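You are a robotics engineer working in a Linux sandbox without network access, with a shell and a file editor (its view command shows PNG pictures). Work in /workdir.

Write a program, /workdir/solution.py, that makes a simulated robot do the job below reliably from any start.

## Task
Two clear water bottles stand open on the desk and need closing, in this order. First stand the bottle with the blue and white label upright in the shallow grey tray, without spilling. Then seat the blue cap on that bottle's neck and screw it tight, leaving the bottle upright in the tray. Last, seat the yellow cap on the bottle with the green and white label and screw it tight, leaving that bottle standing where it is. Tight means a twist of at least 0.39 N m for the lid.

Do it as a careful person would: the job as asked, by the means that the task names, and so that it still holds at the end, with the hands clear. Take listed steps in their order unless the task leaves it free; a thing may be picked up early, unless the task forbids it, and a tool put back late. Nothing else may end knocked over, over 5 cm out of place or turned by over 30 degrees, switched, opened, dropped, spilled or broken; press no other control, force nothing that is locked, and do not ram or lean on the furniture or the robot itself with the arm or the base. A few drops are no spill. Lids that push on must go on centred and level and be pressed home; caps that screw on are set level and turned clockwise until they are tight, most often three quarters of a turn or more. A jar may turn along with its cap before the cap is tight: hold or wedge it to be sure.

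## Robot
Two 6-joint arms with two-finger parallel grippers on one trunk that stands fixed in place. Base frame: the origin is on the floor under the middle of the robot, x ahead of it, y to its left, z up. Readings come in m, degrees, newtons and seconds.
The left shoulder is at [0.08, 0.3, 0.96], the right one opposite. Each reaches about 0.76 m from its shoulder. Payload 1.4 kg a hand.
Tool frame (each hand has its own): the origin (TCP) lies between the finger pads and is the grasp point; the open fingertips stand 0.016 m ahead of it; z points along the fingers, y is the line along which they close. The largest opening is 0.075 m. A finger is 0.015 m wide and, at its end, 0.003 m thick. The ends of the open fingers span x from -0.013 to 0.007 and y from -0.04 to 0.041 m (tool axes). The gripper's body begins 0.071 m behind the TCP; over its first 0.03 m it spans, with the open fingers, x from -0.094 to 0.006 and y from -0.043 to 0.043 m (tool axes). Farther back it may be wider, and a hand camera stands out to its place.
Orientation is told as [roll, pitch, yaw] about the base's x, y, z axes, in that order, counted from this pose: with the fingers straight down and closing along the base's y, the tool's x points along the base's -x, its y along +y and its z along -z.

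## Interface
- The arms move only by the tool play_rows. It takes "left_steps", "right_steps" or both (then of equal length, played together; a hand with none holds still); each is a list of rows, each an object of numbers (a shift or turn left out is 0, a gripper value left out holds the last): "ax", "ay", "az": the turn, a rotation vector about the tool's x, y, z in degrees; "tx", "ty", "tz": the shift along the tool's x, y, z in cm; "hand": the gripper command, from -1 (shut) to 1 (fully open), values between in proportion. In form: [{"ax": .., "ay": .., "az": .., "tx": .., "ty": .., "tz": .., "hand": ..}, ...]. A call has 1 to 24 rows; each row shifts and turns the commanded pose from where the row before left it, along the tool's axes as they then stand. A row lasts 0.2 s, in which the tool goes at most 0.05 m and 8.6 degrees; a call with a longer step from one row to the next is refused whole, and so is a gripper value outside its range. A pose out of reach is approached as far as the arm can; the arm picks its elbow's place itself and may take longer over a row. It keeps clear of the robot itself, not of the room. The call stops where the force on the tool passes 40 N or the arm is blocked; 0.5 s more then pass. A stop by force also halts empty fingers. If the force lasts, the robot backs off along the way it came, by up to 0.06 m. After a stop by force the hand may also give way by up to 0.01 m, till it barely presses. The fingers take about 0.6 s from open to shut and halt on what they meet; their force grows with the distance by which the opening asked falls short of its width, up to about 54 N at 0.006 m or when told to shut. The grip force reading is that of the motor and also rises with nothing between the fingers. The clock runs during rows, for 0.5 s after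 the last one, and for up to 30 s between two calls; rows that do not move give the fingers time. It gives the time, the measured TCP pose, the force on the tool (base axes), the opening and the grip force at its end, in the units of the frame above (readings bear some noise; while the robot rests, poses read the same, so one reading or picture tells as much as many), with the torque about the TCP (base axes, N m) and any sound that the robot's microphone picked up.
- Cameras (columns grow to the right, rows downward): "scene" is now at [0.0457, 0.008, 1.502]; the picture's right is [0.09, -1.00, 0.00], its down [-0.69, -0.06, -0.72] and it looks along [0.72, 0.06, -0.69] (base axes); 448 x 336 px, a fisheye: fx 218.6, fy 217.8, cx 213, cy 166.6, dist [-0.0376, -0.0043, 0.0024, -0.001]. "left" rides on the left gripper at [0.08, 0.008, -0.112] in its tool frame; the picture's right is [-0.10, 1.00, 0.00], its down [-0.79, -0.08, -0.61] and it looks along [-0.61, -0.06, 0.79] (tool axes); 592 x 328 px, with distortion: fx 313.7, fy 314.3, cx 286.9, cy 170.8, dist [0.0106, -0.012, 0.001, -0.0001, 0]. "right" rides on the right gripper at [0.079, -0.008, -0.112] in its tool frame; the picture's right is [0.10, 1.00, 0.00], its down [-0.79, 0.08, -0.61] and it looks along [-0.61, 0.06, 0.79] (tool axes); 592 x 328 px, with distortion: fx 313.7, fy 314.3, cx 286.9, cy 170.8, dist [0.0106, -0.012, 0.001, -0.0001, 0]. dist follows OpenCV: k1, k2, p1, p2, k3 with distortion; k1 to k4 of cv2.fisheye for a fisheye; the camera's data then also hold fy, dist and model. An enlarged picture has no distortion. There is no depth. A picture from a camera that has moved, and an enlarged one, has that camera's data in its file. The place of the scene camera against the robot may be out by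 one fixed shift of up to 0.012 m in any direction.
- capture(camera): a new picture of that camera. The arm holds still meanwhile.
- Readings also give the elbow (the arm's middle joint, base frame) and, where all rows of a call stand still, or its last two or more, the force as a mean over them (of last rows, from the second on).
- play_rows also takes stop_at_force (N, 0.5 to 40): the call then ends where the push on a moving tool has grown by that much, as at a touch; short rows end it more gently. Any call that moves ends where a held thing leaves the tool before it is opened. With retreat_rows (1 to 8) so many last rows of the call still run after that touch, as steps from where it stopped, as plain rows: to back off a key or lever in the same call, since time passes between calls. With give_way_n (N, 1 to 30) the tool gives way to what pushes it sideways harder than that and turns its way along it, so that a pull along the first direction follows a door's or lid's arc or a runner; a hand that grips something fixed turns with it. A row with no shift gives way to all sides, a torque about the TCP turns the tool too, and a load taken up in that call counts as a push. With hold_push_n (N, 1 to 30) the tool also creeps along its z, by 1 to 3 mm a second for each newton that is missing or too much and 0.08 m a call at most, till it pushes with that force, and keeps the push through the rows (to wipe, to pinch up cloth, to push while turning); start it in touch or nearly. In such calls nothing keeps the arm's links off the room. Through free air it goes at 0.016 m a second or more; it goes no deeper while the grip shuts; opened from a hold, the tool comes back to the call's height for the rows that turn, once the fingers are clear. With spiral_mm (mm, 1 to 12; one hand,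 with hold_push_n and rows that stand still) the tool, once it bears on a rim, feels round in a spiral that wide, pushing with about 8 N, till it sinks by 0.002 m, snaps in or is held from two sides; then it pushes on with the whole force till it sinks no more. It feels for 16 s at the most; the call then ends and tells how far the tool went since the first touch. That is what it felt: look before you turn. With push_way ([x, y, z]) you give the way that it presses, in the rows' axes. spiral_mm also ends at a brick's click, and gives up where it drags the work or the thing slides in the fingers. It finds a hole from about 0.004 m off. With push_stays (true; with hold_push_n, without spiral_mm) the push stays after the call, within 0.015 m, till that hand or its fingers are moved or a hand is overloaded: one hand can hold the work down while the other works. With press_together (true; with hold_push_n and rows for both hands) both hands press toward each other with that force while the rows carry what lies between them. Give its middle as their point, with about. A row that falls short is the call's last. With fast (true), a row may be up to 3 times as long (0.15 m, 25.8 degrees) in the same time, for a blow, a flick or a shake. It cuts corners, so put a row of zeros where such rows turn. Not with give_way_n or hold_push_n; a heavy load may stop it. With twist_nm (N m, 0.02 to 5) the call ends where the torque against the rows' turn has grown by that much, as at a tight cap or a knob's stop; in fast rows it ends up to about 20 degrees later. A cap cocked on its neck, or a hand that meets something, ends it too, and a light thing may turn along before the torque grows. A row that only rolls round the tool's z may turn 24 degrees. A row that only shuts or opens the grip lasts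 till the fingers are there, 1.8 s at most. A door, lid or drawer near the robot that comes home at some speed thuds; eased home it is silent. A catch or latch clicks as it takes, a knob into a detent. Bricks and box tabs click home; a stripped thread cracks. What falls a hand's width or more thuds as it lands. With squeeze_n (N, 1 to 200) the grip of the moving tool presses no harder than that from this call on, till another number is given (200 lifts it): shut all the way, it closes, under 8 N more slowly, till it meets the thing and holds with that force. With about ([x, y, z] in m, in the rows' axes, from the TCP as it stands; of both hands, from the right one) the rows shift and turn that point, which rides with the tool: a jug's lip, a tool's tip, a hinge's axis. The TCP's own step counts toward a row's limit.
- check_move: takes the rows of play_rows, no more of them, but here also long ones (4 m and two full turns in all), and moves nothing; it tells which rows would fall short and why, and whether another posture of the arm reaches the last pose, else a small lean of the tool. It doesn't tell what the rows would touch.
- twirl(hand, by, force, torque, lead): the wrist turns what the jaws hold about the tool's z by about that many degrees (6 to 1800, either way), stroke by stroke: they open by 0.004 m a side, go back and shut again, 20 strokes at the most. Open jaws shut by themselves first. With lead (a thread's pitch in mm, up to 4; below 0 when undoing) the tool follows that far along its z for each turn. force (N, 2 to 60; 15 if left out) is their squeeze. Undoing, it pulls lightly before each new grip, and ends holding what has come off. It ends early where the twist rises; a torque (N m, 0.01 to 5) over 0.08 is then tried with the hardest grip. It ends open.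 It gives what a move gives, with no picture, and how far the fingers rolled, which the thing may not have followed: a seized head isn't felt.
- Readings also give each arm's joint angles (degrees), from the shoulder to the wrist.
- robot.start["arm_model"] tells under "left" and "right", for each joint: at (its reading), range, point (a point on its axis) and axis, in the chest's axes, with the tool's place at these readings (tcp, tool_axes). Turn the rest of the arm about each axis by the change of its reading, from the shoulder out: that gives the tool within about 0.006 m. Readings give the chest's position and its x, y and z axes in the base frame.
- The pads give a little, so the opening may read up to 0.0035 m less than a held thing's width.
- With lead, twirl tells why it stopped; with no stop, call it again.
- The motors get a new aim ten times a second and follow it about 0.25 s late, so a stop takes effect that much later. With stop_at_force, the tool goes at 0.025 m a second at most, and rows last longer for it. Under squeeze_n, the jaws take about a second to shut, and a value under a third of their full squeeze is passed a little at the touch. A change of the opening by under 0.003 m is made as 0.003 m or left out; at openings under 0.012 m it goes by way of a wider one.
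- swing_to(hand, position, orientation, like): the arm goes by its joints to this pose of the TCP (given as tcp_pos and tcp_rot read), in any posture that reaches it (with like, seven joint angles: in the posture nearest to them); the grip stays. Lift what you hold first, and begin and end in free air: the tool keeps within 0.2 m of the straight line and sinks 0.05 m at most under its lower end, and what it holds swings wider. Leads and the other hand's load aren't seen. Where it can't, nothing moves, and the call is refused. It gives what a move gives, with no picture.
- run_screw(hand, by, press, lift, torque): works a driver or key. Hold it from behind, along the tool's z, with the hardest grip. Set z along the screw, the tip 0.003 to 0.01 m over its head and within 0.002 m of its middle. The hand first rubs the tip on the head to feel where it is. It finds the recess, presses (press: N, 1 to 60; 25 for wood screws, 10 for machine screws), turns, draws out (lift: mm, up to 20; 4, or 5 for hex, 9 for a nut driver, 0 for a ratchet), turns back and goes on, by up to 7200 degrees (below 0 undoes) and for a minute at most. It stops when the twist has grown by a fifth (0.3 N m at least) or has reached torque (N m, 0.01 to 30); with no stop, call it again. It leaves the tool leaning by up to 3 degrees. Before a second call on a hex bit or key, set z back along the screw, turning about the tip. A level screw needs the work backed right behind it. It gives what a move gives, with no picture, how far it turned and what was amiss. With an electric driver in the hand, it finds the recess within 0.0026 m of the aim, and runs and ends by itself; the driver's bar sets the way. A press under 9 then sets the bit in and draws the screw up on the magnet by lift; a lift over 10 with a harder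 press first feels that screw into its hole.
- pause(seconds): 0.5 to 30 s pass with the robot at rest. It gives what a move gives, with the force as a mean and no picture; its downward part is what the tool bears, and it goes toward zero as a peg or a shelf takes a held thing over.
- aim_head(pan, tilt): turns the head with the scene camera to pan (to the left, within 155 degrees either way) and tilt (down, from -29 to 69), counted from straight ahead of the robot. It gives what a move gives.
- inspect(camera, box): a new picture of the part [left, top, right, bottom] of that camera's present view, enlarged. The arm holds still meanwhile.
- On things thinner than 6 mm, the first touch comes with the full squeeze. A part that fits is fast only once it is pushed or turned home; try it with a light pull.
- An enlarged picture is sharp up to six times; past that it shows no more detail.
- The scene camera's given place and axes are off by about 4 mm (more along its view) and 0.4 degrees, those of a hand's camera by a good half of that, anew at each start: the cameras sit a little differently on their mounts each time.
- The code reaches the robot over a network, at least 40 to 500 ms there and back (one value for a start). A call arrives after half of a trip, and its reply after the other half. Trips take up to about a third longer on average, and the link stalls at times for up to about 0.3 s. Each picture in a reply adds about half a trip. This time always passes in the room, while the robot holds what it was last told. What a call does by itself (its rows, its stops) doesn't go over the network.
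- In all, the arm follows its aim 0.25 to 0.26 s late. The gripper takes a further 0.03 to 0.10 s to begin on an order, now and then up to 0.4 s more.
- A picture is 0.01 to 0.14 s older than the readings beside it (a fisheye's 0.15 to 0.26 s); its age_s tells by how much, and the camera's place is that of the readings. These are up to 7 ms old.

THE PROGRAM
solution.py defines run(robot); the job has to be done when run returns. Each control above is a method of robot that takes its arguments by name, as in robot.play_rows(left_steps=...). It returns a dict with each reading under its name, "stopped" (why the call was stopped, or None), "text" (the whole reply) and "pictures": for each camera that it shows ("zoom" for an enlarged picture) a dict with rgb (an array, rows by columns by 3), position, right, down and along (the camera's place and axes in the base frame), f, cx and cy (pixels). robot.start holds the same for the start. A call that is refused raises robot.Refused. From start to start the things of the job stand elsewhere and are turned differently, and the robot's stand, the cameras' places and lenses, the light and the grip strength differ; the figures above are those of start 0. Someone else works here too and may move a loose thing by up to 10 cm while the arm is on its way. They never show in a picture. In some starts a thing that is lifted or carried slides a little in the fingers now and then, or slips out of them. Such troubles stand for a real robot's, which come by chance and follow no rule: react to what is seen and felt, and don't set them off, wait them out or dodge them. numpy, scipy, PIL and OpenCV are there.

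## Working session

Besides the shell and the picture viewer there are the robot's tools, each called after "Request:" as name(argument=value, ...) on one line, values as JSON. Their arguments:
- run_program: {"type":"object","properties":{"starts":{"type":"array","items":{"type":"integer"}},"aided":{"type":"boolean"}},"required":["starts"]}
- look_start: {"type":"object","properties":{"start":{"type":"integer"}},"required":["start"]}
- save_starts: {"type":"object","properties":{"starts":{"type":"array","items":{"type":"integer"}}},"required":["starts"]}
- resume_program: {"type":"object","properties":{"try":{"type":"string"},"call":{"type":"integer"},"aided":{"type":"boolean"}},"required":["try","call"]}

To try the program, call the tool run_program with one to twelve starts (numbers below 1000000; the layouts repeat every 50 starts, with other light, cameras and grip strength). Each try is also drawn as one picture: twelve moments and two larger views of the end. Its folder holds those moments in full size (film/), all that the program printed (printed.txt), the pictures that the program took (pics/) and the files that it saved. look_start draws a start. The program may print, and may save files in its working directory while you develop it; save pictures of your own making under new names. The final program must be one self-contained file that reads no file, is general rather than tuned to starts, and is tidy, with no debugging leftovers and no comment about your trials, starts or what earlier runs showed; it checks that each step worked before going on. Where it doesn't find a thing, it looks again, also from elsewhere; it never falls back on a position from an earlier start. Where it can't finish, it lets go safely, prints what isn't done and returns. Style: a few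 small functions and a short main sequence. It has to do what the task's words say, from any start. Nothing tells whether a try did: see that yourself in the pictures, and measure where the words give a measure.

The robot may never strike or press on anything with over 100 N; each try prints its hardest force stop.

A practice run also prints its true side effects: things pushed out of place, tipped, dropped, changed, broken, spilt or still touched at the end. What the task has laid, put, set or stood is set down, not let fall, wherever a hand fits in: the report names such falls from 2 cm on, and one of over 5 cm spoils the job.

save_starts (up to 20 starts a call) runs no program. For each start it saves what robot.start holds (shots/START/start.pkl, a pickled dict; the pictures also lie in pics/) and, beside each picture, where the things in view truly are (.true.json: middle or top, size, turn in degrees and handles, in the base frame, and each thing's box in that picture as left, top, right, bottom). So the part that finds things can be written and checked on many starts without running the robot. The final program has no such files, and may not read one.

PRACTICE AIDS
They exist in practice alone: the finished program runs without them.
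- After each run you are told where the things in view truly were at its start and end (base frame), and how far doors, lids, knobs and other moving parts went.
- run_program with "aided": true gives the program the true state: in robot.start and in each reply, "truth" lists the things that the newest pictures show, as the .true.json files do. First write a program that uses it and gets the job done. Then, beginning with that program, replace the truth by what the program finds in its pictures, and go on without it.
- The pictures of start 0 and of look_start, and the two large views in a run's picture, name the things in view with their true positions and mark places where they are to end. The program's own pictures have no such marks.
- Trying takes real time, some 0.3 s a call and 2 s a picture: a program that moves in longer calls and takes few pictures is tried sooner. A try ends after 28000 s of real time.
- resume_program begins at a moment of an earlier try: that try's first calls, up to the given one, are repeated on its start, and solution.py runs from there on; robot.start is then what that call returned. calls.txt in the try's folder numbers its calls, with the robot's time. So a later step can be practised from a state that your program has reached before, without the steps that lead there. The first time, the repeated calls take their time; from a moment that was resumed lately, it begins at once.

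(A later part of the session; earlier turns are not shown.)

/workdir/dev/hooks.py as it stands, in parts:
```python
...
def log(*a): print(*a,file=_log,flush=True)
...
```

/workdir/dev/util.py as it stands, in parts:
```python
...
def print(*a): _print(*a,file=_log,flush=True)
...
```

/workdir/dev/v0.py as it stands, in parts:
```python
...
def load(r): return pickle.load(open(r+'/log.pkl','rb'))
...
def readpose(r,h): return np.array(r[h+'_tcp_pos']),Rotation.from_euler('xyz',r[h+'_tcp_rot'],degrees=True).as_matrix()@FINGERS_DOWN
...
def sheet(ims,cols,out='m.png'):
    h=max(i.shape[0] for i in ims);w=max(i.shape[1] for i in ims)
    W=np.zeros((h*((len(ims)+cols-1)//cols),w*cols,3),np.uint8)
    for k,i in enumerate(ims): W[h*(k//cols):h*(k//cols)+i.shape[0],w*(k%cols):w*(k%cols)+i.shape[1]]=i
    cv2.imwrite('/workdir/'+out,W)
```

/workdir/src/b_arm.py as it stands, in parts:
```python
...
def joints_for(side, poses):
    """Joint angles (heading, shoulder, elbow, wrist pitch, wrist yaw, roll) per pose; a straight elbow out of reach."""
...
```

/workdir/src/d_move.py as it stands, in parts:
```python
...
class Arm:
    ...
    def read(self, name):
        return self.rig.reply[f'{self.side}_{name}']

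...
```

Request:
run_program(starts=[1,18,15], aided=true)

```text
start 1: the program ran to its end; ended at 82 s after 53 calls; force stops 0; side effects: water bottle tipped; spilled 345 ml or g; something was spilt; picture: runs/020_start1/film.png
truly, at the start (base frame, m): water bottle middle [0.494, -0.066, 0.866], turned 19.0 degrees; grey battery tray top [0.43, -0.16, 0.763], turned 0.0 degrees; water bottle middle [0.398, 0.071, 0.866], turned 153.0 degrees; lid middle [0.53, -0.24, 0.766], turned -90.0 degrees; grey battery tray middle [0.43, -0.16, 0.766], turned 0.0 degrees; lid middle [0.53, 0.23, 0.766], turned -90.0 degrees; soldering iron middle [0.711, -0.205, 0.799], turned -90.0 degrees; green practice board middle [0.645, -0.085, 0.774], turned -90.0 degrees; steel board holder middle [0.645, -0.085, 0.767], turned -90.0 degrees; soldering iron rest middle [0.71, -0.19, 0.783], turned -90.0 degrees; transistor bag middle [0.657, 0.5, 0.765]; test button middle [0.676, 0.088, 0.78], slid to -0.0 (shut 0.0, open 0.002); yellow battery tester middle [0.695, 0.105, 0.774], turned -94.0 degrees; experiment board middle [0.75, 0.31, 0.78], turned -87.0 degrees; top desk drawer middle [0.535, -0.569, 0.618], slid to 0.0 (shut 0.0, open 0.36); kitchen scale tare button middle [0.674, -0.575, 0.779], slid to -0.0 (shut 0.0, open 0.002)
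truly, at the end (base frame, m): water bottle middle [0.467, -0.062, 0.794], turned -8.0 degrees; grey battery tray top [0.433, -0.165, 0.763], turned 0.0 degrees; water bottle middle [0.396, 0.074, 0.866], turned 150.0 degrees; grey battery tray middle [0.433, -0.165, 0.766], turned 0.0 degrees; lid middle [0.53, 0.23, 0.766], turned -90.0 degrees
truly, parts that move: test button slides from 0 (shut) to 2 (open) mm: -0 at the start, -0 to -0 on the way, -0 at the end; top desk drawer slides from 0 (shut) to 360 (open) mm: 0 at the start, 0 to 0 on the way, 0 at the end; kitchen scale tare button slides from 0 (shut) to 2 (open) mm: -0 at the start, -0 to -0 on the way, -0 at the end; second bay contact spring slides from 0 (shut) to 2 (open) mm: -0 at the start, -0 to -0 on the way, -0 at the end; first bay contact spring slides from 0 (shut) to 2 (open) mm: -0 at the start, -0 to -0 on the way, -0 at the end; yellow propeller turns from 0 (shut) to 360 (open) degrees: -0 at the start, -0 to -0 on the way, -0 at the end
CRASH le(f'the {name} is not to be seen')
<run_path>.Trouble: the blue bottle is not to be seen

start 18: the program ran to its end; ended at 22 s after 17 calls; force stops 0; side effects: none; picture: runs/020_start18/film.png
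truly, at the start (base frame, m): water bottle middle [0.593, 0.069, 0.866], turned 55.0 degrees; grey battery tray top [0.43, -0.16, 0.763], turned 0.0 degrees; water bottle middle [0.409, 0.14, 0.866], turned 0.0 degrees; grey battery tray middle [0.43, -0.16, 0.766], turned 0.0 degrees; lid middle [0.53, -0.24, 0.766], turned -90.0 degrees; lid middle [0.53, 0.23, 0.766], turned -90.0 degrees; soldering iron middle [0.711, -0.205, 0.799], turned -90.0 degrees; green practice board middle [0.645, -0.085, 0.774], turned -90.0 degrees; transistor bag middle [0.657, 0.5, 0.765]; steel board holder middle [0.645, -0.085, 0.767], turned -90.0 degrees; soldering iron rest middle [0.71, -0.19, 0.783], turned -90.0 degrees; test button middle [0.676, 0.088, 0.78], slid to -0.0 (shut 0.0, open 0.002); experiment board middle [0.75, 0.31, 0.78], turned -87.0 degrees; yellow battery tester middle [0.695, 0.105, 0.774], turned -94.0 degrees; top desk drawer middle [0.535, -0.569, 0.618], slid to 0.0 (shut 0.0, open 0.36); kitchen scale tare button middle [0.674, -0.575, 0.779], slid to -0.0 (shut 0.0, open 0.002)
truly, at the end (base frame, m): water bottle middle [0.593, 0.069, 0.866], turned 55.0 degrees; grey battery tray top [0.43, -0.16, 0.763], turned 0.0 degrees; water bottle middle [0.409, 0.14, 0.866], turned 0.0 degrees; grey battery tray middle [0.43, -0.16, 0.766], turned 0.0 degrees; lid middle [0.53, 0.23, 0.766], turned -90.0 degrees; lid middle [0.53, -0.24, 0.766], turned -90.0 degrees
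truly, parts that move: test button slides from 0 (shut) to 2 (open) mm: -0 at the start, -0 to -0 on the way, -0 at the end; top desk drawer slides from 0 (shut) to 360 (open) mm: 0 at the start, 0 to 0 on the way, 0 at the end; kitchen scale tare button slides from 0 (shut) to 2 (open) mm: -0 at the start, -0 to -0 on the way, -0 at the end
CRASH e Trouble(f'the {name} is not to be seen')
<run_path>.Trouble: the tray is not to be seen

start 15: the program ran to its end; ended at 241 s after 172 calls; force stops 0; side effects: none; picture: runs/020_start15/film.png
truly, at the start (base frame, m): water bottle middle [0.553, 0.033, 0.866], turned -1.0 degrees; grey battery tray top [0.48, -0.11, 0.763], turned 0.0 degrees; water bottle middle [0.481, 0.178, 0.866], turned 164.0 degrees; lid middle [0.58, 0.28, 0.766], turned -90.0 degrees; grey battery tray middle [0.48, -0.11, 0.766], turned 0.0 degrees; lid middle [0.58, -0.19, 0.766], turned -90.0 degrees; test button middle [0.726, 0.138, 0.78], slid to -0.0 (shut 0.0, open 0.002); soldering iron middle [0.761, -0.155, 0.799], turned -90.0 degrees; top desk drawer middle [0.585, -0.519, 0.618], slid to 0.0 (shut 0.0, open 0.36); yellow battery tester middle [0.745, 0.155, 0.774], turned -94.0 degrees; empty white reel middle [0.635, -0.595, 0.772], turned -70.0 degrees; soldering iron rest middle [0.76, -0.14, 0.783], turned -90.0 degrees; green practice board middle [0.695, -0.035, 0.774], turned -90.0 degrees; steel board holder middle [0.695, -0.035, 0.767], turned -90.0 degrees; experiment board middle [0.8, 0.36, 0.78], turned -87.0 degrees
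truly, at the end (base frame, m): water bottle middle [0.481, -0.115, 0.87], turned 22.0 degrees; water bottle middle [0.481, 0.178, 0.866], turned 164.0 degrees; lid middle [0.586, 0.286, 0.766], turned -90.0 degrees; yellow battery tester middle [0.745, 0.155, 0.774], turned -94.0 degrees; experiment board middle [0.8, 0.36, 0.78], turned -87.0 degrees; lid middle [0.481, -0.115, 0.974], turned -40.0 degrees; blue nine volt battery middle [0.847, 0.461, 0.801], turned -87.0 degrees; green practice board middle [0.695, -0.035, 0.774], turned -90.0 degrees; steel board holder middle [0.695, -0.035, 0.767], turned -90.0 degrees; white battery charger middle [0.82, 0.015, 0.777], turned -88.0 degrees; enter key middle [0.747, 0.68, 0.782], slid to -0.0 (shut 0.0, open 0.002); grey battery tray middle [0.48, -0.109, 0.766], turned 0.0 degrees
truly, parts that move: test button slides from 0 (shut) to 2 (open) mm: -0 at the start, -0 to -0 on the way, -0 at the end; top desk drawer slides from 0 (shut) to 360 (open) mm: 0 at the start, 0 to 0 on the way, 0 at the end; yellow bell button slides from 0 (shut) to 2 (open) mm: -0 at the start, -0 to -0 on the way, -0 at the end; servo dial turns from 0 (shut) to 180 (open) degrees: 0 at the start, 0 to 0 on the way, 0 at the end; spray head slides from 0 (shut) to 5 (open) mm: -0 at the start, -0 to -0 on the way, -0 at the end; second bay contact spring slides from 0 (shut) to 2 (open) mm: -0 at the start, -0 to -0 on the way, -0 at the end; first bay contact spring slides from 0 (shut) to 2 (open) mm: -0 at the start, -0 to -0 on the way, -0 at the end; yellow propeller turns from 0 (shut) to 360 (open) degrees: -0 at the start, -0 to -0 on the way, -0 at the end
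CRASH s not in the {arm.side} hand')
<run_path>.Trouble: the yellow cap is not in the left hand
```

```bash
cd /workdir && for s in 1 18 15; do echo "=== $s"; grep -v '^    reach' runs/020_start$s/log.txt | cut -c1-260; done
```

```text
=== 1
  find blue [491.7 -69.  849.5] [-0.  -0.2] [0.43 0.54 0.15 0.73 0.46]
  find green [396.8  67.2 849.5] [-0.2 -0.4] [0.34 0.37 0.15 0.57 0.27]
  find tray [ 430.5 -163.1  760. ] [1.    0.002 0.   ] [0.35 0.43 0.32 0.75]
carry plan 0.0474 right 25.0 (75, 0.1) [2.3 3.5 0. ]
  see bottle [17] [0.8 3.1 2.3] [-3.1  1.1] [0.49 0.63 0.72 0.2  0.24] tool [-19.5   1.9 101.6] off [0. 0. 0.] [0. 0. 0.]
  see label [19] [-1.1  2.7  2.6] [0.9 0.3] [0.61 0.68 0.79] tool [-4.1  3.3 46.9] off [-0.4 -3.3 -0.7] [-0.8  1.   3.1]
  PEEK bottle-tray [ 65.  94. 125.] tilt 0 [0.785, 0.998] tray [0.43, -0.16, 0.766] 0.0
  over: tray [ 1.1 -0.6  0. ] [0.04 0.67 0.55 0.16] bottle [-13.3   9.5   0. ] [ 6.8 -4.5] [-0.    0.03  0.35  0.75  0.56]
  PEEK bottle-tray [ -1.   4. 130.] tilt 1 [0.789, 1.004] tray [0.43, -0.16, 0.766] 0.0
  over: tray [ 1.2 -0.3  0. ] [-0.04  0.69  0.49  0.22] bottle [-22.5  10.4   0. ] [ 6.6 -0.9] [-0.    0.04  0.22  0.68  0.56]
  PEEK bottle-tray [ 14.  -4. 133.] tilt 6 [0.788, 1.009] tray [0.43, -0.16, 0.766] 0.0
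  over: tray [ 1.2 -0.1  0. ] [0.12 0.68 0.45 0.34] bottle [-24.7  12.4   0. ] [ 3.8 -0.7] [-0.01  0.15  0.12  0.64  0.46]
  PEEK bottle-tray [ 21.  -5. 131.] tilt 9 [0.784, 1.009] tray [0.43, -0.16, 0.766] 0.0
  over: tray [ 1.5 -0.1  0. ] [0.11 0.7  0.48 0.34] bottle [-20.3  12.9   0. ] [-0.1 -0.4] [-0.    0.15  0.09  0.64  0.41]
  PEEK bottle-tray [ 24.  -8. 132.] tilt 11 [0.784, 1.011] tray [0.43, -0.16, 0.766] 0.0
  PEEK bottle-tray [ 34. 103.  28.] tilt 98 [0.741, 0.848] tray [0.433, -0.165, 0.766] 0.0
  find blue [ 537.  -206.7  849.5] [10.8 -3.4] [0.   0.01 0.02 0.46 0.51]
  find blue [ 402.7 -162.9  849.5] [-2.9 -9.6] [0.   0.01 0.02 0.3  0.43]
  find blue [714.6 -34.  849.5] [11.6  8.2] [0.  0.1 0.4 0.  0. ]
Traceback (most recent call last):
  File "solution.py", line 911, in g
    try: f(Spy(robot))
         ~^^^^^^^^^^^^
  File "solution.py", line 929, in run
    g=Rig(robot); g.unfold(); stand_in_tray(g); close_bottle('blue',g); close_bottle('green',g)
                              ~~~~~~~~~~~~~^^^
  File "solution.py", line 718, in stand_in_tray
    foot, up = search(rig, [rig.look('scene', tray + 0.1 * UP, 0.2)], 'blue bottle', partial(find_bottle, 'blue'))
               ~~~~~~^^^^^^^^^^^^^^^^^^^^^^^^^^^^^^^^^^^^^^^^^^^^^^^^^^^^^^^^^^^^^^^^^^^^^^^^^^^^^^^^^^^^^^^^^^^^^
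  File "solution.py", line 589, in search
    raise Trouble(f'the {name} is not to be seen')
<run_path>.Trouble: the blue bottle is not to be seen

end clock 79.1 calls 53
=== 18
  find blue [587.   74.  849.5] [-0.2 -0.2] [0.45 0.6  0.5  0.74 0.59]
  find green [667.2 301.5 849.5] [1.3 1.9] [0.16 0.27 0.15 0.24 0.24]
  find green [635.8 160.8 849.5] [-1.2  3.5] [0.   0.01 0.24 0.28 0.33]
  find green [405.2 144.4 849.5] [-0.1 -0.1] [0.29 0.44 0.04 0.6  0.15]
  find tray [ 426.4 -153.6  760. ] [1.    0.003 0.   ] [0.77 0.13 0.27 0.78]
  find tray [593.8 -78.4 760. ] [1.    0.009 0.   ] [0.76 0.12 0.1  0.33]
  find tray [725.   98.6 760. ] [0.918 0.397 0.   ] [0.27 0.26 0.21 0.17]
Traceback (most recent call last):
  File "solution.py", line 911, in g
    try: f(Spy(robot))
         ~^^^^^^^^^^^^
  File "solution.py", line 929, in run
    g=Rig(robot); g.unfold(); stand_in_tray(g); close_bottle('blue',g); close_bottle('green',g)
                              ~~~~~~~~~~~~~^^^
  File "solution.py", line 700, in stand_in_tray
    tray, along = search(rig, views, 'tray', find_tray)
                  ~~~~~~^^^^^^^^^^^^^^^^^^^^^^^^^^^^^^^
  File "solution.py", line 589, in search
    raise Trouble(f'the {name} is not to be seen')
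<run_path>.Trouble: the tray is not to be seen

end clock 14.0 calls 17
=== 15
  find blue [547.   28.8 849.5] [-0.2  0.2] [0.43 0.53 0.19 0.8  0.64]
  find green [474.5 172.1 849.5] [-0.2 -0. ] [0.42 0.46 0.3  0.64 0.4 ]
  find tray [ 476.1 -114.6  760. ] [1.    0.004 0.   ] [0.78 0.17 0.53 0.71]
carry plan 0.0476 right 0.0 (75, 0.1) [2.7 5.4 0. ]
  see bottle [17] [ 6.7  4.3 -0.1] [-1.3  0.2] [0.57 0.75 0.54 0.28 0.27] tool [-20.5  -1.6 107.3] off [0. 0. 0.] [0. 0. 0.]
  see label [19] [-0.4  2.9  1.3] [ 0.2 -0. ] [0.75 0.79 0.5 ] tool [-3.8  1.4 47.2] off [-6.5 -4.4  1.9] [-0.2  0.9  0.9]
  PEEK bottle-tray [ 72. 144. 126.] tilt 0 [0.785, 0.999] tray [0.48, -0.11, 0.766] 0.0
  over: tray [ 3.5 -0.3  0. ] [0.02 0.62 0.55 0.29] bottle [0.5 2.1 0. ] [ 0.9 -1.5] [0.27 0.19 0.13 0.77 0.56]
  PEEK bottle-tray [ -3.   1. 128.] tilt 2 [0.787, 1.002] tray [0.48, -0.11, 0.766] 0.0
  over: tray [ 2.9 -0.2  0. ] [0.05 0.67 0.56 0.27] bottle [0.7 2.  0. ] [ 0.4 -0.2] [0.26 0.16 0.13 0.76 0.52]
  PEEK bottle-tray [ -4.  -2. 128.] tilt 0 [0.787, 1.001] tray [0.48, -0.11, 0.766] 0.0
  PEEK bottle-tray [  2.  -1. 104.] tilt 0 [0.764, 0.977] tray [0.48, -0.11, 0.766] 0.0
  find blue [ 479.7 -115.5  849.5] [0.2 0.2] [0.34 0.54 0.26 0.77 0.59]
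  placed [ 0.2 -0.6  0. ] [0.2 0.2] [ 1.     -0.0025  0.    ] [-0.01  0.67  0.59  0.48]
  PEEK bottle-tray [  2.  -1. 104.] tilt 0 [0.764, 0.977] tray [0.48, -0.11, 0.766] 0.0
  find blue [ 479.7 -115.5  849.5] [0.2 0.2] [0.35 0.53 0.26 0.76 0.59]
  find green [474.5 172.1 849.5] [-0.2 -0. ] [0.42 0.46 0.3  0.64 0.4 ]
  find cap blue [ 576.8 -194.2  766.2] [0.76 0.9  0.57]
pick plan 0.0209 40.0
  see cap [51] [ 3.9  3.6 -2.7] [-0.9  1.1] [0.73 0.88 0.52] tool [-0.6 -0.5 76.7] off [0. 0. 0.] [0. 0. 0.]
  see cap [54] [-0.1  1.7  0.6] [0.2 0.8] [0.73 0.87 0.59] tool [ 0.3  1.5 37.8] off [-3.2 -4.5  2.5] [-0.8 -0.2  0.6]
  touch [-3.7 -1.2 -3.3]
  see cap [59] [ 0.5  1.3 -0. ] [-1.1  0.5] [0.73 0.68 0.5 ] tool [ 2.9  2.6 11.8] off [-3.1 -6.5  1.7] [-1.  -0.7  0.7]
close plan 0.0432 -3.552713678800501e-15 -15.0 (85, 0.12)
  see bottle [65] [-6.3  3.9 23. ] [-3.7  2.6] [0.6  0.65 0.6  0.15 0.28] tool [ 2.3 -0.8 94.2] off [0. 0. 0.] [0. 0. 0.]
  see label [67] [-1.3  0.   0.5] [ 1.3 -1.6] [0.69 0.74 0.63] tool [26.2 -1.7 47.6] off [  7.1  -4.5 -16.4] [ 0.2  4.1 -1.9]
  see cap [71] [ 2.2 -1.9 -0.3] [-1.6 -0.3] [0.8  0.69 0.41] tool [ 3.1 -0.3 12.1] off [-3.1 -6.5  1.7] [-1.  -0.7  0.7]
  see ring [72] [ 0.4 -5.7  5.3] [-1.   0.1] [0.78 0.77 0.81] tool [  4.6 -52.5  66. ] off [-3.1 -6.5  1.7] [-1.  -0.7  0.7]
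  see ring [75] [ 0.6 -1.7  0.7] [-3.6 -3.8] [0.72 0.78 0.82] tool [25.2 -2.6 43.1] off [-3.3 -0.8 -3.3] [-1.1 -0.6  0.8]
  see ring [77] [ 0.4  1.  -1.3] [-1.9 -1.9] [0.75 0.79 0.78] tool [18.   0.8 33.9] off [-3.2  1.6 -3.9] [-1.2  0.4  0.8]
  PEEK lined [80] bottle [ 483. -111.  871.] tilt 0 yaw 28.0 [0.764, 0.977] | cap-bottle [ -3.  -5. 119.] tilt 1 yaw -92.0 | r miss [-0.1 -0.4 -0.1] F [4.8, 0.4, 1.6] M [-0.02, 0.04, 0.04]
   rise 15.0 [-0.8 -0.6 -4. ]
   rise 14.7 [-0.1 -0.5 -3.6]
   rise 14.5 [ 1.5 -0.  -3.4]
  PEEK seated [86] bottle [ 483. -111.  870.] tilt 0 yaw 28.0 [0.764, 0.977] | cap-bottle [  0.  -3. 114.] tilt 3 yaw -92.0 | l miss [0.  0.6 1.3] F [-1.2, 2.7, 1.4] M [-0.03, -0.09, -0.03] | r miss [-1.2 -0.6 -5.6] F [4.2, 2.2, 2.9] M [-0.08, 0.09, -0.02]
  stroke 50 False 50 0.0306
  PEEK turned [88] bottle [ 483. -111.  870.] tilt 0 yaw 28.0 [0.764, 0.977] | cap-bottle [  0.  -1. 107.] tilt 0 yaw -141.0 | l miss [0.  0.9 1.6] F [-0.7, 0.7, 2.3] M [0.02, 0.06, -0.07] | r miss [ 0.1 -1.5 -1.3] F [-4.5, -3.4, -1.8] M [0.07, -0.08, 0.1]
  see cap [91] [ 0.5 -0.1 -6.2] [-0.9  1.1] [0.81 0.79 0.65] tool [ 1.5 -1.7 14.5] off [-3.4  0.9 -2.6] [-1.2  1.   0.8]
  stroke 49 False 99 0.0306
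  PEEK turned [95] bottle [ 484. -111.  871.] tilt 1 yaw 29.0 [0.764, 0.978] | cap-bottle [  2.  -1. 106.] tilt 1 yaw 169.0 | l miss [-0.7  1.   0.9] F [-1.0, 1.3, 1.9] M [0.09, 0.26, -0.05] | r miss [-0.5 -1.3  3.2] F [-4.9, -3.2, -4.2] M [-0.02, -0.33, 0.13]
  see cap [98] [ 2.2 -0.  -0.4] [0.5 0.1] [0.82 0.78 0.63] tool [-2.7 -2.1 10.9] off [-3.4  0.9 -2.6] [-1.2  1.   0.8]
  stroke 50 False 149 0.0306
  PEEK turned [103] bottle [ 484. -112.  871.] tilt 1 yaw 29.0 [0.764, 0.978] | cap-bottle [  1.  -1. 105.] tilt 1 yaw 120.0 | l miss [-0.6  1.2  0.9] F [0.1, 0.9, 1.2] M [0.06, 0.09, 0.04] | r miss [-0.5 -0.9  4.5] F [-4.7, -4.0, -2.8] M [-0.1, -0.22, 0.09]
  see cap [106] [-0.4 -1.5 -0.4] [ 0.7 -0.3] [0.82 0.74 0.66] tool [ 0.3 -0.2 10.2] off [-3.4  0.9 -2.6] [-1.2  1.   0.8]
  stroke 50 False 199 0.0306
  PEEK turned [110] bottle [ 483. -112.  871.] tilt 2 yaw 29.0 [0.764, 0.978] | cap-bottle [  2.  -3. 105.] tilt 2 yaw 71.0 | l miss [-0.6  1.5  0.7] F [-1.3, -0.1, 0.9] M [0.12, 0.15, -0.01] | r miss [0.2 0.3 5.3] F [-4.8, -3.5, -4.2] M [-0.03, -0.25, 0.1]
  see cap [113] [-0.1 -0.7 -0.8] [ 0.3 -0.5] [0.81 0.75 0.64] tool [-0.1  0.4 11.2] off [-3.4  0.9 -2.6] [-1.2  1.   0.8]
  stroke 50 False 248 0.0304
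  PEEK turned [117] bottle [ 483. -113.  871.] tilt 2 yaw 28.0 [0.764, 0.979] | cap-bottle [  2.  -3. 104.] tilt 2 yaw 23.0 | l miss [-0.3  1.7  0.8] F [-1.0, -0.1, 1.8] M [0.15, 0.13, 0.07] | r miss [0.7 1.2 7.2] F [-5.7, -3.4, -5.7] M [-0.12, -0.25, 0.08]
  see cap [120] [-0.4 -1.7  0.1] [ 1.  -1.1] [0.82 0.75 0.6 ] tool [ 0.  -0.4  9.7] off [-3.4  0.9 -2.6] [-1.2  1.   0.8]
  stroke 49 False 297 0.0303
  PEEK turned [125] bottle [ 483. -112.  871.] tilt 2 yaw 29.0 [0.763, 0.979] | cap-bottle [  3.  -2. 104.] tilt 2 yaw -26.0 | l miss [-0.6  1.4  0.8] F [-0.7, 0.6, 1.6] M [-0.15, 0.03, -0.21] | r miss [ 0.4 -0.   5.7] F [-3.6, -2.8, -3.4] M [0.14, -0.25, 0.32
  see cap [128] [ 0.4  1.5 -1.1] [ 0.7 -0. ] [0.82 0.75 0.62] tool [-1.1  1.3 12.1] off [-3.4  0.9 -2.6] [-1.2  1.   0.8]
  [131] play_rows stopped in row 5 (right hand): the torque grew by the amount asked; the commanded pose is now the measured one
  stroke 12 True 309 0.0304
  PEEK turned [132] bottle [ 482. -113.  871.] tilt 1 yaw 25.0 [0.764, 0.977] | cap-bottle [  1.  -1. 103.] tilt 0 yaw -37.0 | l miss [2.1 2.6 1. ] F [0.5, 0.3, -0.8] M [-0.15, -0.06, 0.01] | r miss [ 0. -0.  0.] F [-1.5, -1.0, 0.1] M [0.07, 0.05, 0.02]
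  see cap [135] [-2.8  0.5  0.2] [-0.3  1. ] [0.82 0.74 0.67] tool [2.2 2.5 9.9] off [-3.4  0.9 -2.6] [-1.2  1.   0.8]
  [139] play_rows stopped in row 3 (right hand): the torque grew by the amount asked; the commanded pose is now the measured one
  stroke 3 True 312 0.0306
  PEEK turned [140] bottle [ 480. -114.  871.] tilt 0 yaw 22.0 [0.764, 0.977] | cap-bottle [  0.   1. 103.] tilt 1 yaw -40.0 | l miss [3.9 2.7 1.3] F [0.3, -0.4, -0.9] M [0.05, -0.01, 0.05] | r miss [-0.  0.  0.] F [-1.3, -0.9, -0.3] M [0.05, 0.18, -0.03]
  PEEK end [148] bottle [ 481. -115.  870.] tilt 0 yaw 22.0 [0.764, 0.977] | cap-bottle [  0.   0. 104.] tilt 0 yaw -40.0
  find blue [ 478.6 -118.5  849.5] [0.5 0.1] [0.36 0.57 0.29 0.79 0.73]
  find green [474.5 172.1 849.5] [-0.2 -0. ] [0.42 0.46 0.3  0.64 0.4 ]
  find cap yellow [573.5 274.2 766.2] [0.67 0.76 0.61]
pick plan 0.0355 -30.000000000000004
  see cap [157] [ 8.7 11.2 11.5] [-4.7  0.8] [0.68 0.67 0.42] tool [ 7.8 12.8 55.4] off [0. 0. 0.] [0. 0. 0.]
  see cap [163] [0.2 3.4 1.5] [-1.3  0.3] [0.74 0.75 0.54] tool [ 9.9 -1.4 34.8] off [ -5.9 -11.7  -9.9] [ 1.2  3.  -0.8]
  touch [-14.1  -0.9 -13.9]
  see cap [170] [ 0.7 -2.9 -1.7] [0.1 0.3] [0.74 0.56 0.57] tool [ 16.3 -11.   16.9] off [ -5.6 -15.2 -11.3] [ 1.4  3.8 -1. ]
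Traceback (most recent call last):
  File "solution.py", line 911, in g
    try: f(Spy(robot))
         ~^^^^^^^^^^^^
  File "solution.py", line 929, in run
    g=Rig(robot); g.unfold(); stand_in_tray(g); close_bottle('blue',g); close_bottle('green',g)
                                                                        ~~~~~~~~~~~~^^^^^^^^^^^
  File "solution.py", line 867, in close_bottle
    held = take_cap(driver, tone, centre, heading, lean)
  File "solution.py", line 765, in take_cap
    check_cap_held(arm, tone)
    ~~~~~~~~~~~~~~^^^^^^^^^^^
  File "solution.py", line 747, in check_cap_held
    raise Trouble(f'the {tone} cap is not in the {arm.side} hand')
<run_path>.Trouble: the yellow cap is not in the left hand

end clock 240.6 calls 172
```

View /workdir/runs/020_start1/film.png

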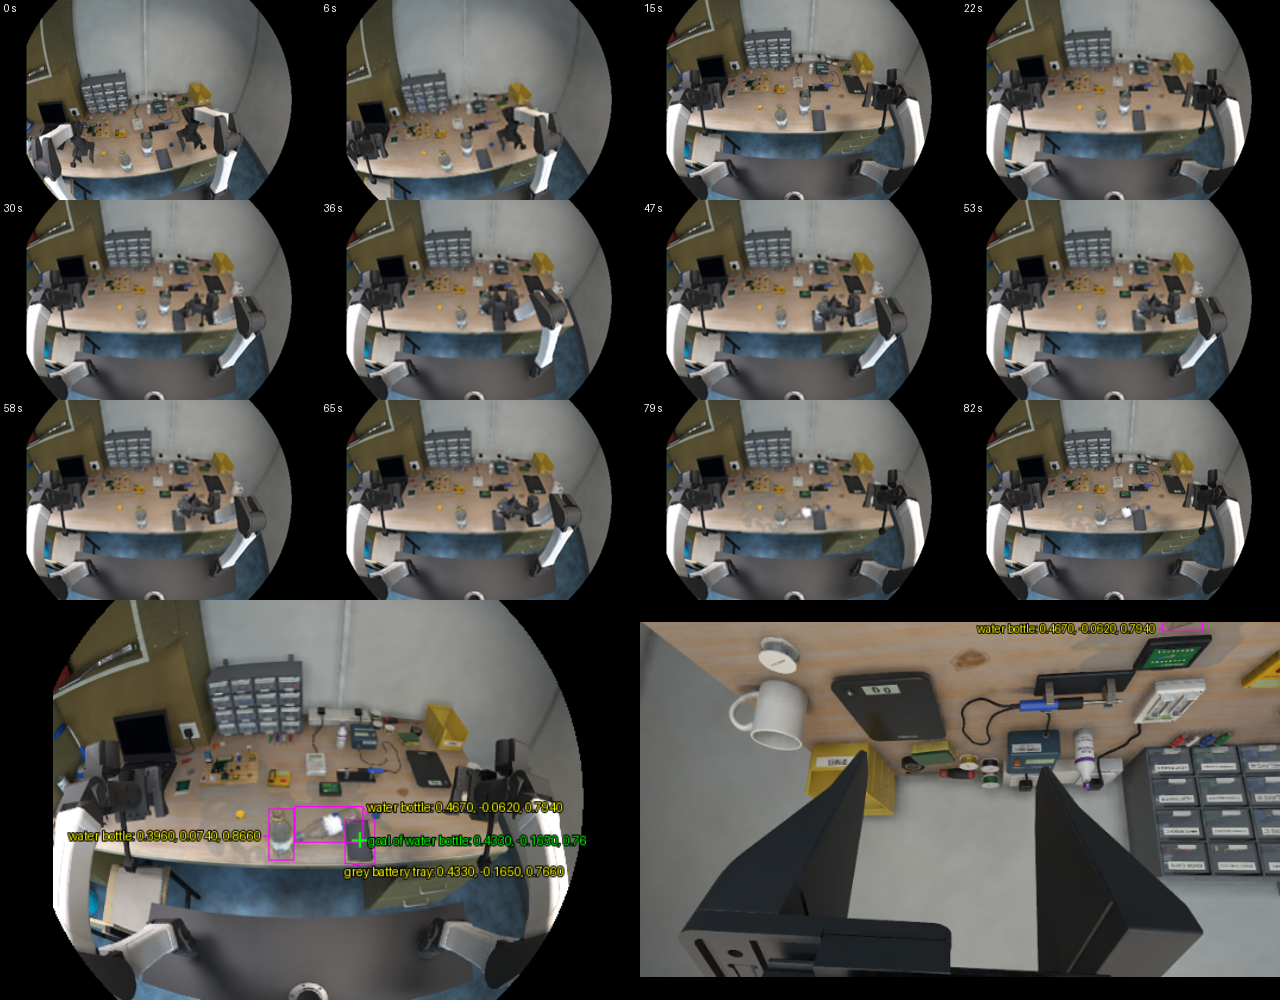

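```bash
cd /workdir && cat dev/v0.py dev/v15.py && python3 - <<'E'
import pickle
for s in (1,18,15):
    L=pickle.load(open(f'runs/020_start{s}/log.pkl','rb'))
    print(s,[(i,l['n'],l['tag'].split('/')[-1],l['cam']) for i,l in enumerate(L)][:30])
E
```

```text
import pickle,glob,sys,time
from functools import partial
from scipy.optimize import minimize
sys.path.insert(0,'/workdir/dev')
for f in sorted(glob.glob('/workdir/src/[a-z]_*.py')): exec(open(f).read())
np.set_printoptions(precision=4,suppress=True,linewidth=200)
def load(r): return pickle.load(open(r+'/log.pkl','rb'))
def tagged(L,t): return [e for e in L if e['tag']==t]
def truefoot(e,k): return np.r_[sorted([t['centre'][:2] for t in e['truth'] if t['name']=='water bottle'],key=lambda p:p[1])[k],DESK]
def near(e,name,p): return min([t for t in e['truth'] if t['name']==name and 'centre' in t],key=lambda t:np.linalg.norm(np.array(t['centre'])-p))
def readpose(r,h): return np.array(r[h+'_tcp_pos']),Rotation.from_euler('xyz',r[h+'_tcp_rot'],degrees=True).as_matrix()@FINGERS_DOWN
def draw(pic,items,sc=1):
    view=View(pic); im=cv2.resize(pic['rgb'][:,:,::-1],None,fx=sc,fy=sc,interpolation=cv2.INTER_CUBIC)
    for shape,p,up in items:
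        s=unit(np.cross(up,view.position-p)); F=np.array([np.cross(s,up),s,up])
        for _,a,b in shape:
            for q in view.pixels(p+(a+b)/2@F): cv2.circle(im,tuple(np.round((q+.5)*sc-.5).astype(int).tolist()),1,(0,0,255),-1)
    return im
def crop(im,c,w,h):
    im=cv2.copyMakeBorder(im,h,h,w,w,0); x,y=np.clip(np.round(c).astype(int),0,[im.shape[1]-2*w,im.shape[0]-2*h]); return im[y+h//2:y+h//2+h,x+w//2:x+w//2+w]
def sheet(ims,cols,out='m.png'):
    h=max(i.shape[0] for i in ims);w=max(i.shape[1] for i in ims)
    W=np.zeros((h*((len(ims)+cols-1)//cols),w*cols,3),np.uint8)
    for k,i in enumerate(ims): W[h*(k//cols):h*(k//cols)+i.shape[0],w*(k%cols):w*(k%cols)+i.shape[1]]=i
    cv2.imwrite('/workdir/'+out,W)
exec(open('/workdir/dev/v0.py').read())
ims=[]
for r in sys.argv[1:]:
    L=load(r)
    ims+=[cv2.resize(e['pic']['rgb'][:,:,::-1],None,fx=.5,fy=.5,interpolation=cv2.INTER_AREA) for e in L if e['cam'] in('left','right') and ('cap' in e['tag'] or 'ring' in e['tag'] or e['tag']=='open')]
print(len(ims),ims[0].shape)
sheet(ims,5)
1 [(0, 7, 'unfold', 'scene'), (1, 8, 'zoom', 'scene'), (2, 9, 'zoom', 'scene'), (3, 10, 'zoom', 'scene'), (4, 11, 'zoom', 'scene'), (5, 12, 'zoom', 'scene'), (6, 13, 'zoom', 'scene'), (7, 17, 'zoom', 'right'), (8, 19, 'zoom', 'right'), (9, 25, 'peek', 'scene'), (10, 28, 'zoom', 'scene'), (11, 34, 'zoom', 'scene'), (12, 37, 'zoom', 'scene'), (13, 41, 'zoom', 'scene'), (14, 46, 'peek', 'scene'), (15, 50, 'zoom', 'scene'), (16, 51, 'zoom', 'scene'), (17, 52, 'zoom', 'scene'), (18, 53, 'zoom', 'scene')]
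18 [(0, 7, 'unfold', 'scene'), (1, 8, 'zoom', 'scene'), (2, 9, 'zoom', 'scene'), (3, 10, 'zoom', 'scene'), (4, 11, 'zoom', 'scene'), (5, 12, 'zoom', 'scene'), (6, 13, 'zoom', 'scene'), (7, 14, 'zoom', 'scene'), (8, 15, 'zoom', 'scene'), (9, 16, 'zoom', 'scene'), (10, 17, 'zoom', 'scene')]
15 [(0, 7, 'unfold', 'scene'), (1, 8, 'zoom', 'scene'), (2, 9, 'zoom', 'scene'), (3, 10, 'zoom', 'scene'), (4, 11, 'zoom', 'scene'), (5, 12, 'zoom', 'scene'), (6, 13, 'zoom', 'scene'), (7, 17, 'zoom', 'right'), (8, 19, 'zoom', 'right'), (9, 25, 'peek', 'scene'), (10, 28, 'zoom', 'scene'), (11, 31, 'zoom', 'scene'), (12, 36, 'peek', 'scene'), (13, 40, 'zoom', 'scene'), (14, 41, 'zoom', 'scene'), (15, 42, 'zoom', 'scene'), (16, 43, 'zoom', 'scene'), (17, 44, 'zoom', 'scene'), (18, 45, 'zoom', 'scene'), (19, 46, 'zoom', 'scene'), (20, 47, 'zoom', 'scene'), (21, 48, 'zoom', 'scene'), (22, 51, 'zoom', 'right'), (23, 54, 'zoom', 'right'), (24, 59, 'zoom', 'right'), (25, 65, 'zoom', 'left'), (26, 67, 'zoom', 'left'), (27, 71, 'zoom', 'right'), (28, 72, 'zoom', 'right'), (29, 75, 'zoom', 'right')]
```

```bash
cd /workdir && cat > dev/pick.py <<'E'
# usage: pick.py run:idx,idx ... -> m.png
exec(open('/workdir/dev/v0.py').read())
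ims=[]; W=400
for a in sys.argv[1:]:
    if a.isdigit(): W=int(a); continue
    r,ns=a.split(':'); L=load(glob.glob('/workdir/runs/'+r)[0])
    for n in ns.split(','):
        e=[e for e in L if e['n']==int(n)][0]; im=e['pic']['rgb'][:,:,::-1]; im=cv2.resize(im,None,fx=W/im.shape[1],fy=W/im.shape[1],interpolation=cv2.INTER_AREA)
        cv2.putText(im,f'{r[-7:]}:{n}',(3,14),0,.45,(0,255,255),1); ims.append(im)
sheet(ims,min(len(ims),1600//W))
E
python3 dev/pick.py 020_start1:28,34,41 020_start15:28 020_start18:15 020_start15:157,163,170
```

```text
(no output)
```

View /workdir/m.png

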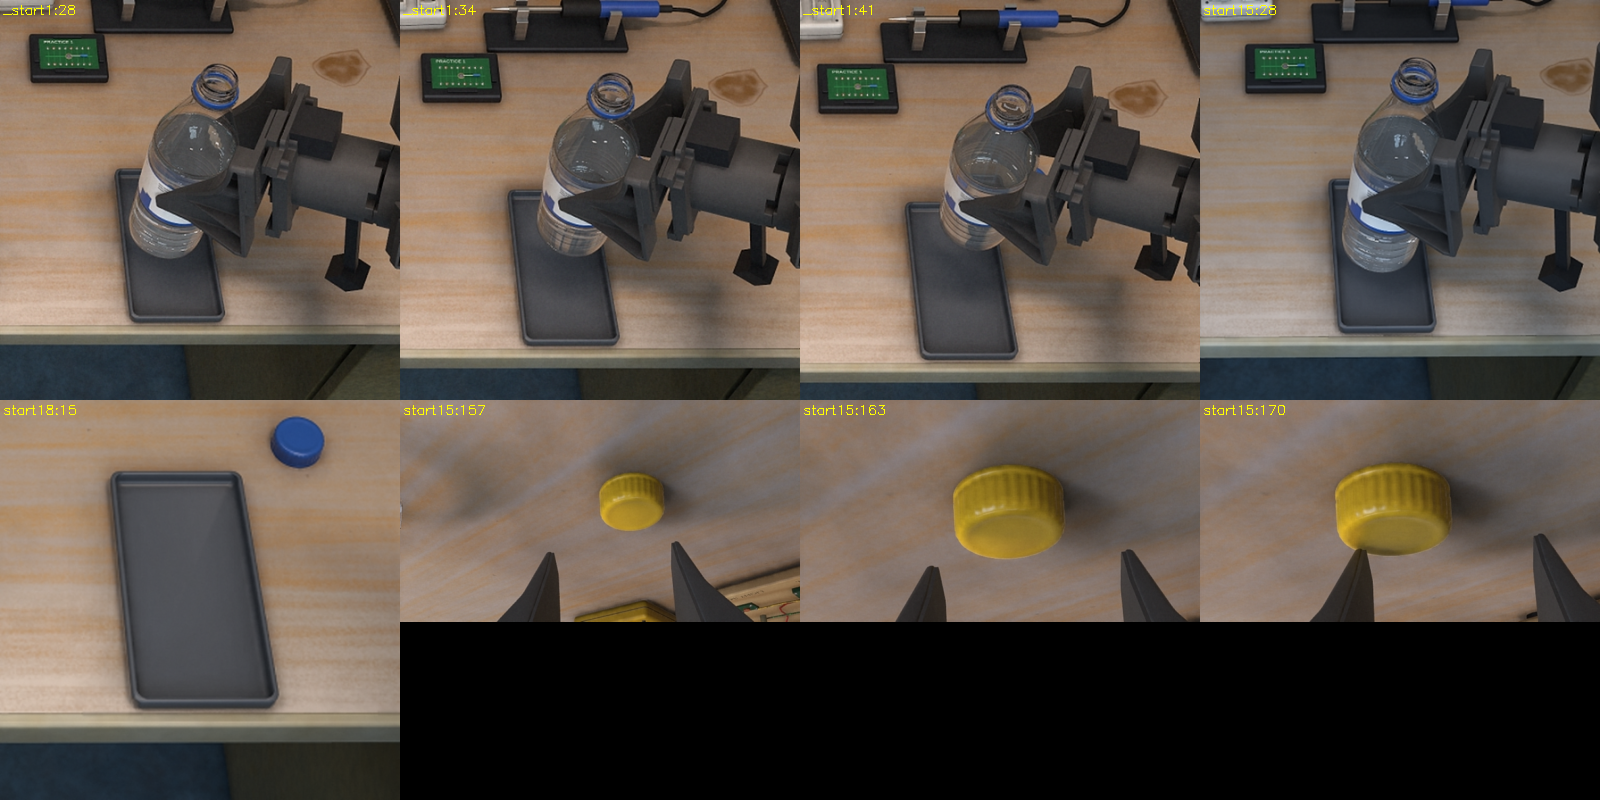

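```bash
cd /workdir && sed -n '/find cap yellow/,/Traceback/p' runs/020_start15/log.txt | cut -c1-220; sed -n '1,/find cap blue/p' runs/020_start15/log.txt | grep -A0 'reach\|see' | cut -c1-200;  sed -n '1,/find cap blue/p' runs/020_start1/log.txt | grep -A0 'reach\|see\|over' | cut -c1-200
```

```text
  find cap yellow [573.5 274.2 766.2] [0.67 0.76 0.61]
pick plan 0.0355 -30.000000000000004
  see cap [157] [ 8.7 11.2 11.5] [-4.7  0.8] [0.68 0.67 0.42] tool [ 7.8 12.8 55.4] off [0. 0. 0.] [0. 0. 0.]
    reach [-12.    6.7   0.3] [ 0.5 -2.5  4.3 -2.1  1.4 -1.6] trim [0. 0. 0. 0. 0. 0.]
    reach [-7.3  3.2  2.7] [ 0.2 -1.8  2.4 -0.8  0.7 -0.4] trim [ 0.3 -1.5  2.  -1.3  0.8 -1. ]
    reach [-10.5   0.1  -4.7] [ 0.  -0.8  2.   0.1  0.2 -0. ] trim [ 0.5 -2.   2.  -1.7  1.2 -1.2]
    reach [-10.5   0.2  -5. ] [ 0.1 -0.7  1.9  0.2  0.1  0. ] trim [ 0.5 -2.   2.  -1.7  1.3 -1.2]
  see cap [163] [0.2 3.4 1.5] [-1.3  0.3] [0.74 0.75 0.54] tool [ 9.9 -1.4 34.8] off [ -5.9 -11.7  -9.9] [ 1.2  3.  -0.8]
    reach [-10.3  -0.2  -9.7] [ 0.1 -0.1  2.2 -0.7 -0.2  0.1] trim [ 0.5 -2.   2.  -1.6  1.4 -1.2]
    reach [-13.4  -0.6 -10.8] [ 0.1 -0.2  2.2  0.1 -0.2  0.2] trim [ 0.6 -2.   2.  -2.   1.3 -1.1]
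    reach [-13.3  -0.2 -10.9] [ 0.1 -0.2  2.3 -0.  -0.1  0.2] trim [ 0.6 -2.   2.  -2.   1.2 -1. ]
    reach [-13.2  -0.7 -10.9] [ 0.  -0.2  2.3 -0.  -0.  -0.2] trim [ 0.7 -2.   2.  -2.   1.1 -0.9]
  touch [-14.1  -0.9 -13.9]
  see cap [170] [ 0.7 -2.9 -1.7] [0.1 0.3] [0.74 0.56 0.57] tool [ 16.3 -11.   16.9] off [ -5.6 -15.2 -11.3] [ 1.4  3.8 -1. ]
Traceback (most recent call last):
--
    reach [0.7 0.2 1.6] [-0.  -0.2 -0.3  0.6  0.1 -0.2] trim [-0.1  0.2 -0.1  0.5  0.2  0.1]
--
    reach [2.7 0.7 2.3] [ 0.1 -0.1 -0.3 -0.1 -0.4  0. ] trim [-0.1  0.2 -0.1  0.5  0.2  0.1]
    reach [0.6 1.1 0.7] [ 0.2 -0.1 -0.3  0.4 -0.1 -0.1] trim [-0.   0.1 -0.4  0.4 -0.   0.1]
  see bottle [17] [0.8 3.1 2.3] [-3.1  1.1] [0.49 0.63 0.72 0.2  0.24] tool [-19.5   1.9 101.6] off [0. 0. 0.] [0. 0. 0.]
    reach [-0.6  0.3 -0.3] [ 0.   0.1  0.1 -0.1  0.1  0. ] trim [0. 0. 0. 0. 0. 0.]
  see label [19] [-1.1  2.7  2.6] [0.9 0.3] [0.61 0.68 0.79] tool [-4.1  3.3 46.9] off [-0.4 -3.3 -0.7] [-0.8  1.   3.1]
    reach [-0.6  1.6 -0.4] [ 0.3 -0.  -0.1  0.4 -0.2  0.2] trim [0. 0. 0. 0. 0. 0.]
    reach [-0.6  0.   0.8] [ 0.1 -0.2  0.2 -0.  -0.1  0. ] trim [ 0.2 -0.  -0.1  0.3 -0.1  0.1]
    reach [-1.4 -0.8 -1.6] [-0.2 -0.1  0.   0.6  0.5 -0.3] trim [ 0.2 -0.  -0.1  0.3 -0.1  0.1]
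--
    reach [ 1.5 -0.1 -1.1] [-0.1  0.5 -0.7  0.5  0.4  0. ] trim [ 0.2 -0.  -0.1  0.3 -0.1  0.1]
  over: tray [ 1.1 -0.6  0. ] [0.04 0.67 0.55 0.16] bottle [-13.3   9.5   0. ] [ 6.8 -4.5] [-0.    0.03  0.35  0.75  0.56]
--
    reach [ 0.5 -0.3 -3.9] [-0.1  1.  -0.1 -0.8  0.2  0.4] trim [ 0.2 -0.  -0.1  0.3 -0.1  0.1]
    reach [-1.8 -0.1 -0.9] [-0.1 -0.2 -0.1  1.2  0.3 -0.2] trim [ 0.1  0.6 -0.1 -0.2 -0.   0.3]
    reach [ 0.6 -0.4  3. ] [-0.1 -0.3  0.1 -0.4  0.2  0.2] trim [ 0.   0.4 -0.2  0.5  0.1  0.2]
    reach [0.2 0.  1.5] [-0.1 -0.1  0.1 -0.6  0.3  0.2] trim [-0.1  0.2 -0.1  0.2  0.3  0.3]
  over: tray [ 1.2 -0.3  0. ] [-0.04  0.69  0.49  0.22] bottle [-22.5  10.4   0. ] [ 6.6 -0.9] [-0.    0.04  0.22  0.68  0.56]
--
    reach [-0.7 -0.9 -0.1] [ 0.  -0.6 -0.   1.3 -0.4 -0.6] trim [-0.1  0.2 -0.1 -0.1  0.4  0.4]
    reach [-0.1 -0.1  1.1] [ 0.1 -0.4 -0.   0.5 -0.2 -0.1] trim [-0.1 -0.1 -0.1  0.7  0.2  0.1]
  over: tray [ 1.2 -0.1  0. ] [0.12 0.68 0.45 0.34] bottle [-24.7  12.4   0. ] [ 3.8 -0.7] [-0.01  0.15  0.12  0.64  0.46]
--
    reach [ 1.1 -0.3 -0.7] [-0.  -0.  -0.5  1.2 -0.1 -0.5] trim [-0.1 -0.1 -0.1  0.7  0.2  0.1]
    reach [3.1 0.5 2.8] [ 0.1  0.  -0.5 -0.2 -0.1 -0.1] trim [-0.1 -0.1 -0.4  1.4  0.2 -0.2]
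    reach [-1.4  0.1 -0.5] [-0.   0.1  0.5 -0.9  0.1  0.5] trim [-0.1 -0.1 -0.7  1.3  0.1 -0.3]
  over: tray [ 1.5 -0.1  0. ] [0.11 0.7  0.48 0.34] bottle [-20.3  12.9   0. ] [-0.1 -0.4] [-0.    0.15  0.09  0.64  0.41]
--
    raise Trouble(f'the {name} is not to be seen')
<run_path>.Trouble: the blue bottle is not to be seen
```

```bash
cd /workdir && ls runs/020_start15; sed -n '140,172p' runs/020_start15/calls.txt | cut -c1-330; python3 - <<'E'
exec(open('/workdir/dev/v0.py').read())
L=load('runs/020_start15')
for e in L:
    if e['n'] in (149,157,163,170):
        r=e['read']; print(e['n'], r['left_tcp_pos'], r['left_tcp_rot'], r['left_joint angles'], joints_for('left',[readpose(r,'left')])[0].round(1), r['left_wrist_force'])
E
```

```text
calls.txt
film
film.png
log.pkl
log.txt
pics
printed.txt
solution.py
140 194.2 s inspect
141 195.4 s play_rows
142 196.9 s play_rows
143 201.1 s play_rows
144 202.1 s play_rows
145 204.2 s play_rows
146 209.8 s play_rows
147 213.3 s play_rows
148 213.4 s inspect
149 213.7 s inspect
150 213.9 s inspect
151 214.1 s inspect
152 215.4 s inspect
153 217.0 s inspect
154 218.5 s inspect
155 220.7 s play_rows
156 225.9 s play_rows
157 226.0 s inspect
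158 227.3 s play_rows
159 228.2 s play_rows
160 229.2 s play_rows
161 230.1 s play_rows
162 230.9 s play_rows
163 231.0 s inspect
164 232.5 s play_rows
165 233.4 s play_rows
166 234.3 s play_rows
167 235.1 s play_rows
168 236.0 s play_rows
169 237.5 s play_rows
170 237.6 s inspect
171 239.0 s play_rows
172 240.6 s play_rows
149 [0.3346, 0.3606, 1.066] [-1.0, -39.9, 10.7] [-13.9, -22.3, 0.0, 108.9, 53.6, 86.9, -2.5] [ 13.9 -22.5 109.1  53.6  -3.    2.4] [0.3, -1.1, -1.9]
157 [0.5533, 0.2903, 0.8271] [0.0, -36.1, -35.4] [-3.4, 38.1, 0.0, 93.1, 19.2, 68.3, -33.0] [  3.5  37.9  93.4  19.1 -21.7  33.1] [-8.0, -0.7, 0.9]
163 [0.5699, 0.297, 0.8117] [2.3, -38.7, -34.4] [-3.9, 40.8, 0.0, 93.7, 12.0, 69.2, -31.2] [  4.   40.7  94.1  11.8 -20.9  31.3] [-0.4, 0.0, -1.2]
170 [0.5879, 0.2938, 0.7994] [4.2, -40.8, -35.6] [-3.4, 44.3, 0.0, 91.9, 7.6, 69.3, -30.6] [  3.5  44.1  92.3   7.4 -20.8  30.7] [1.2, 0.4, 3.1]
```

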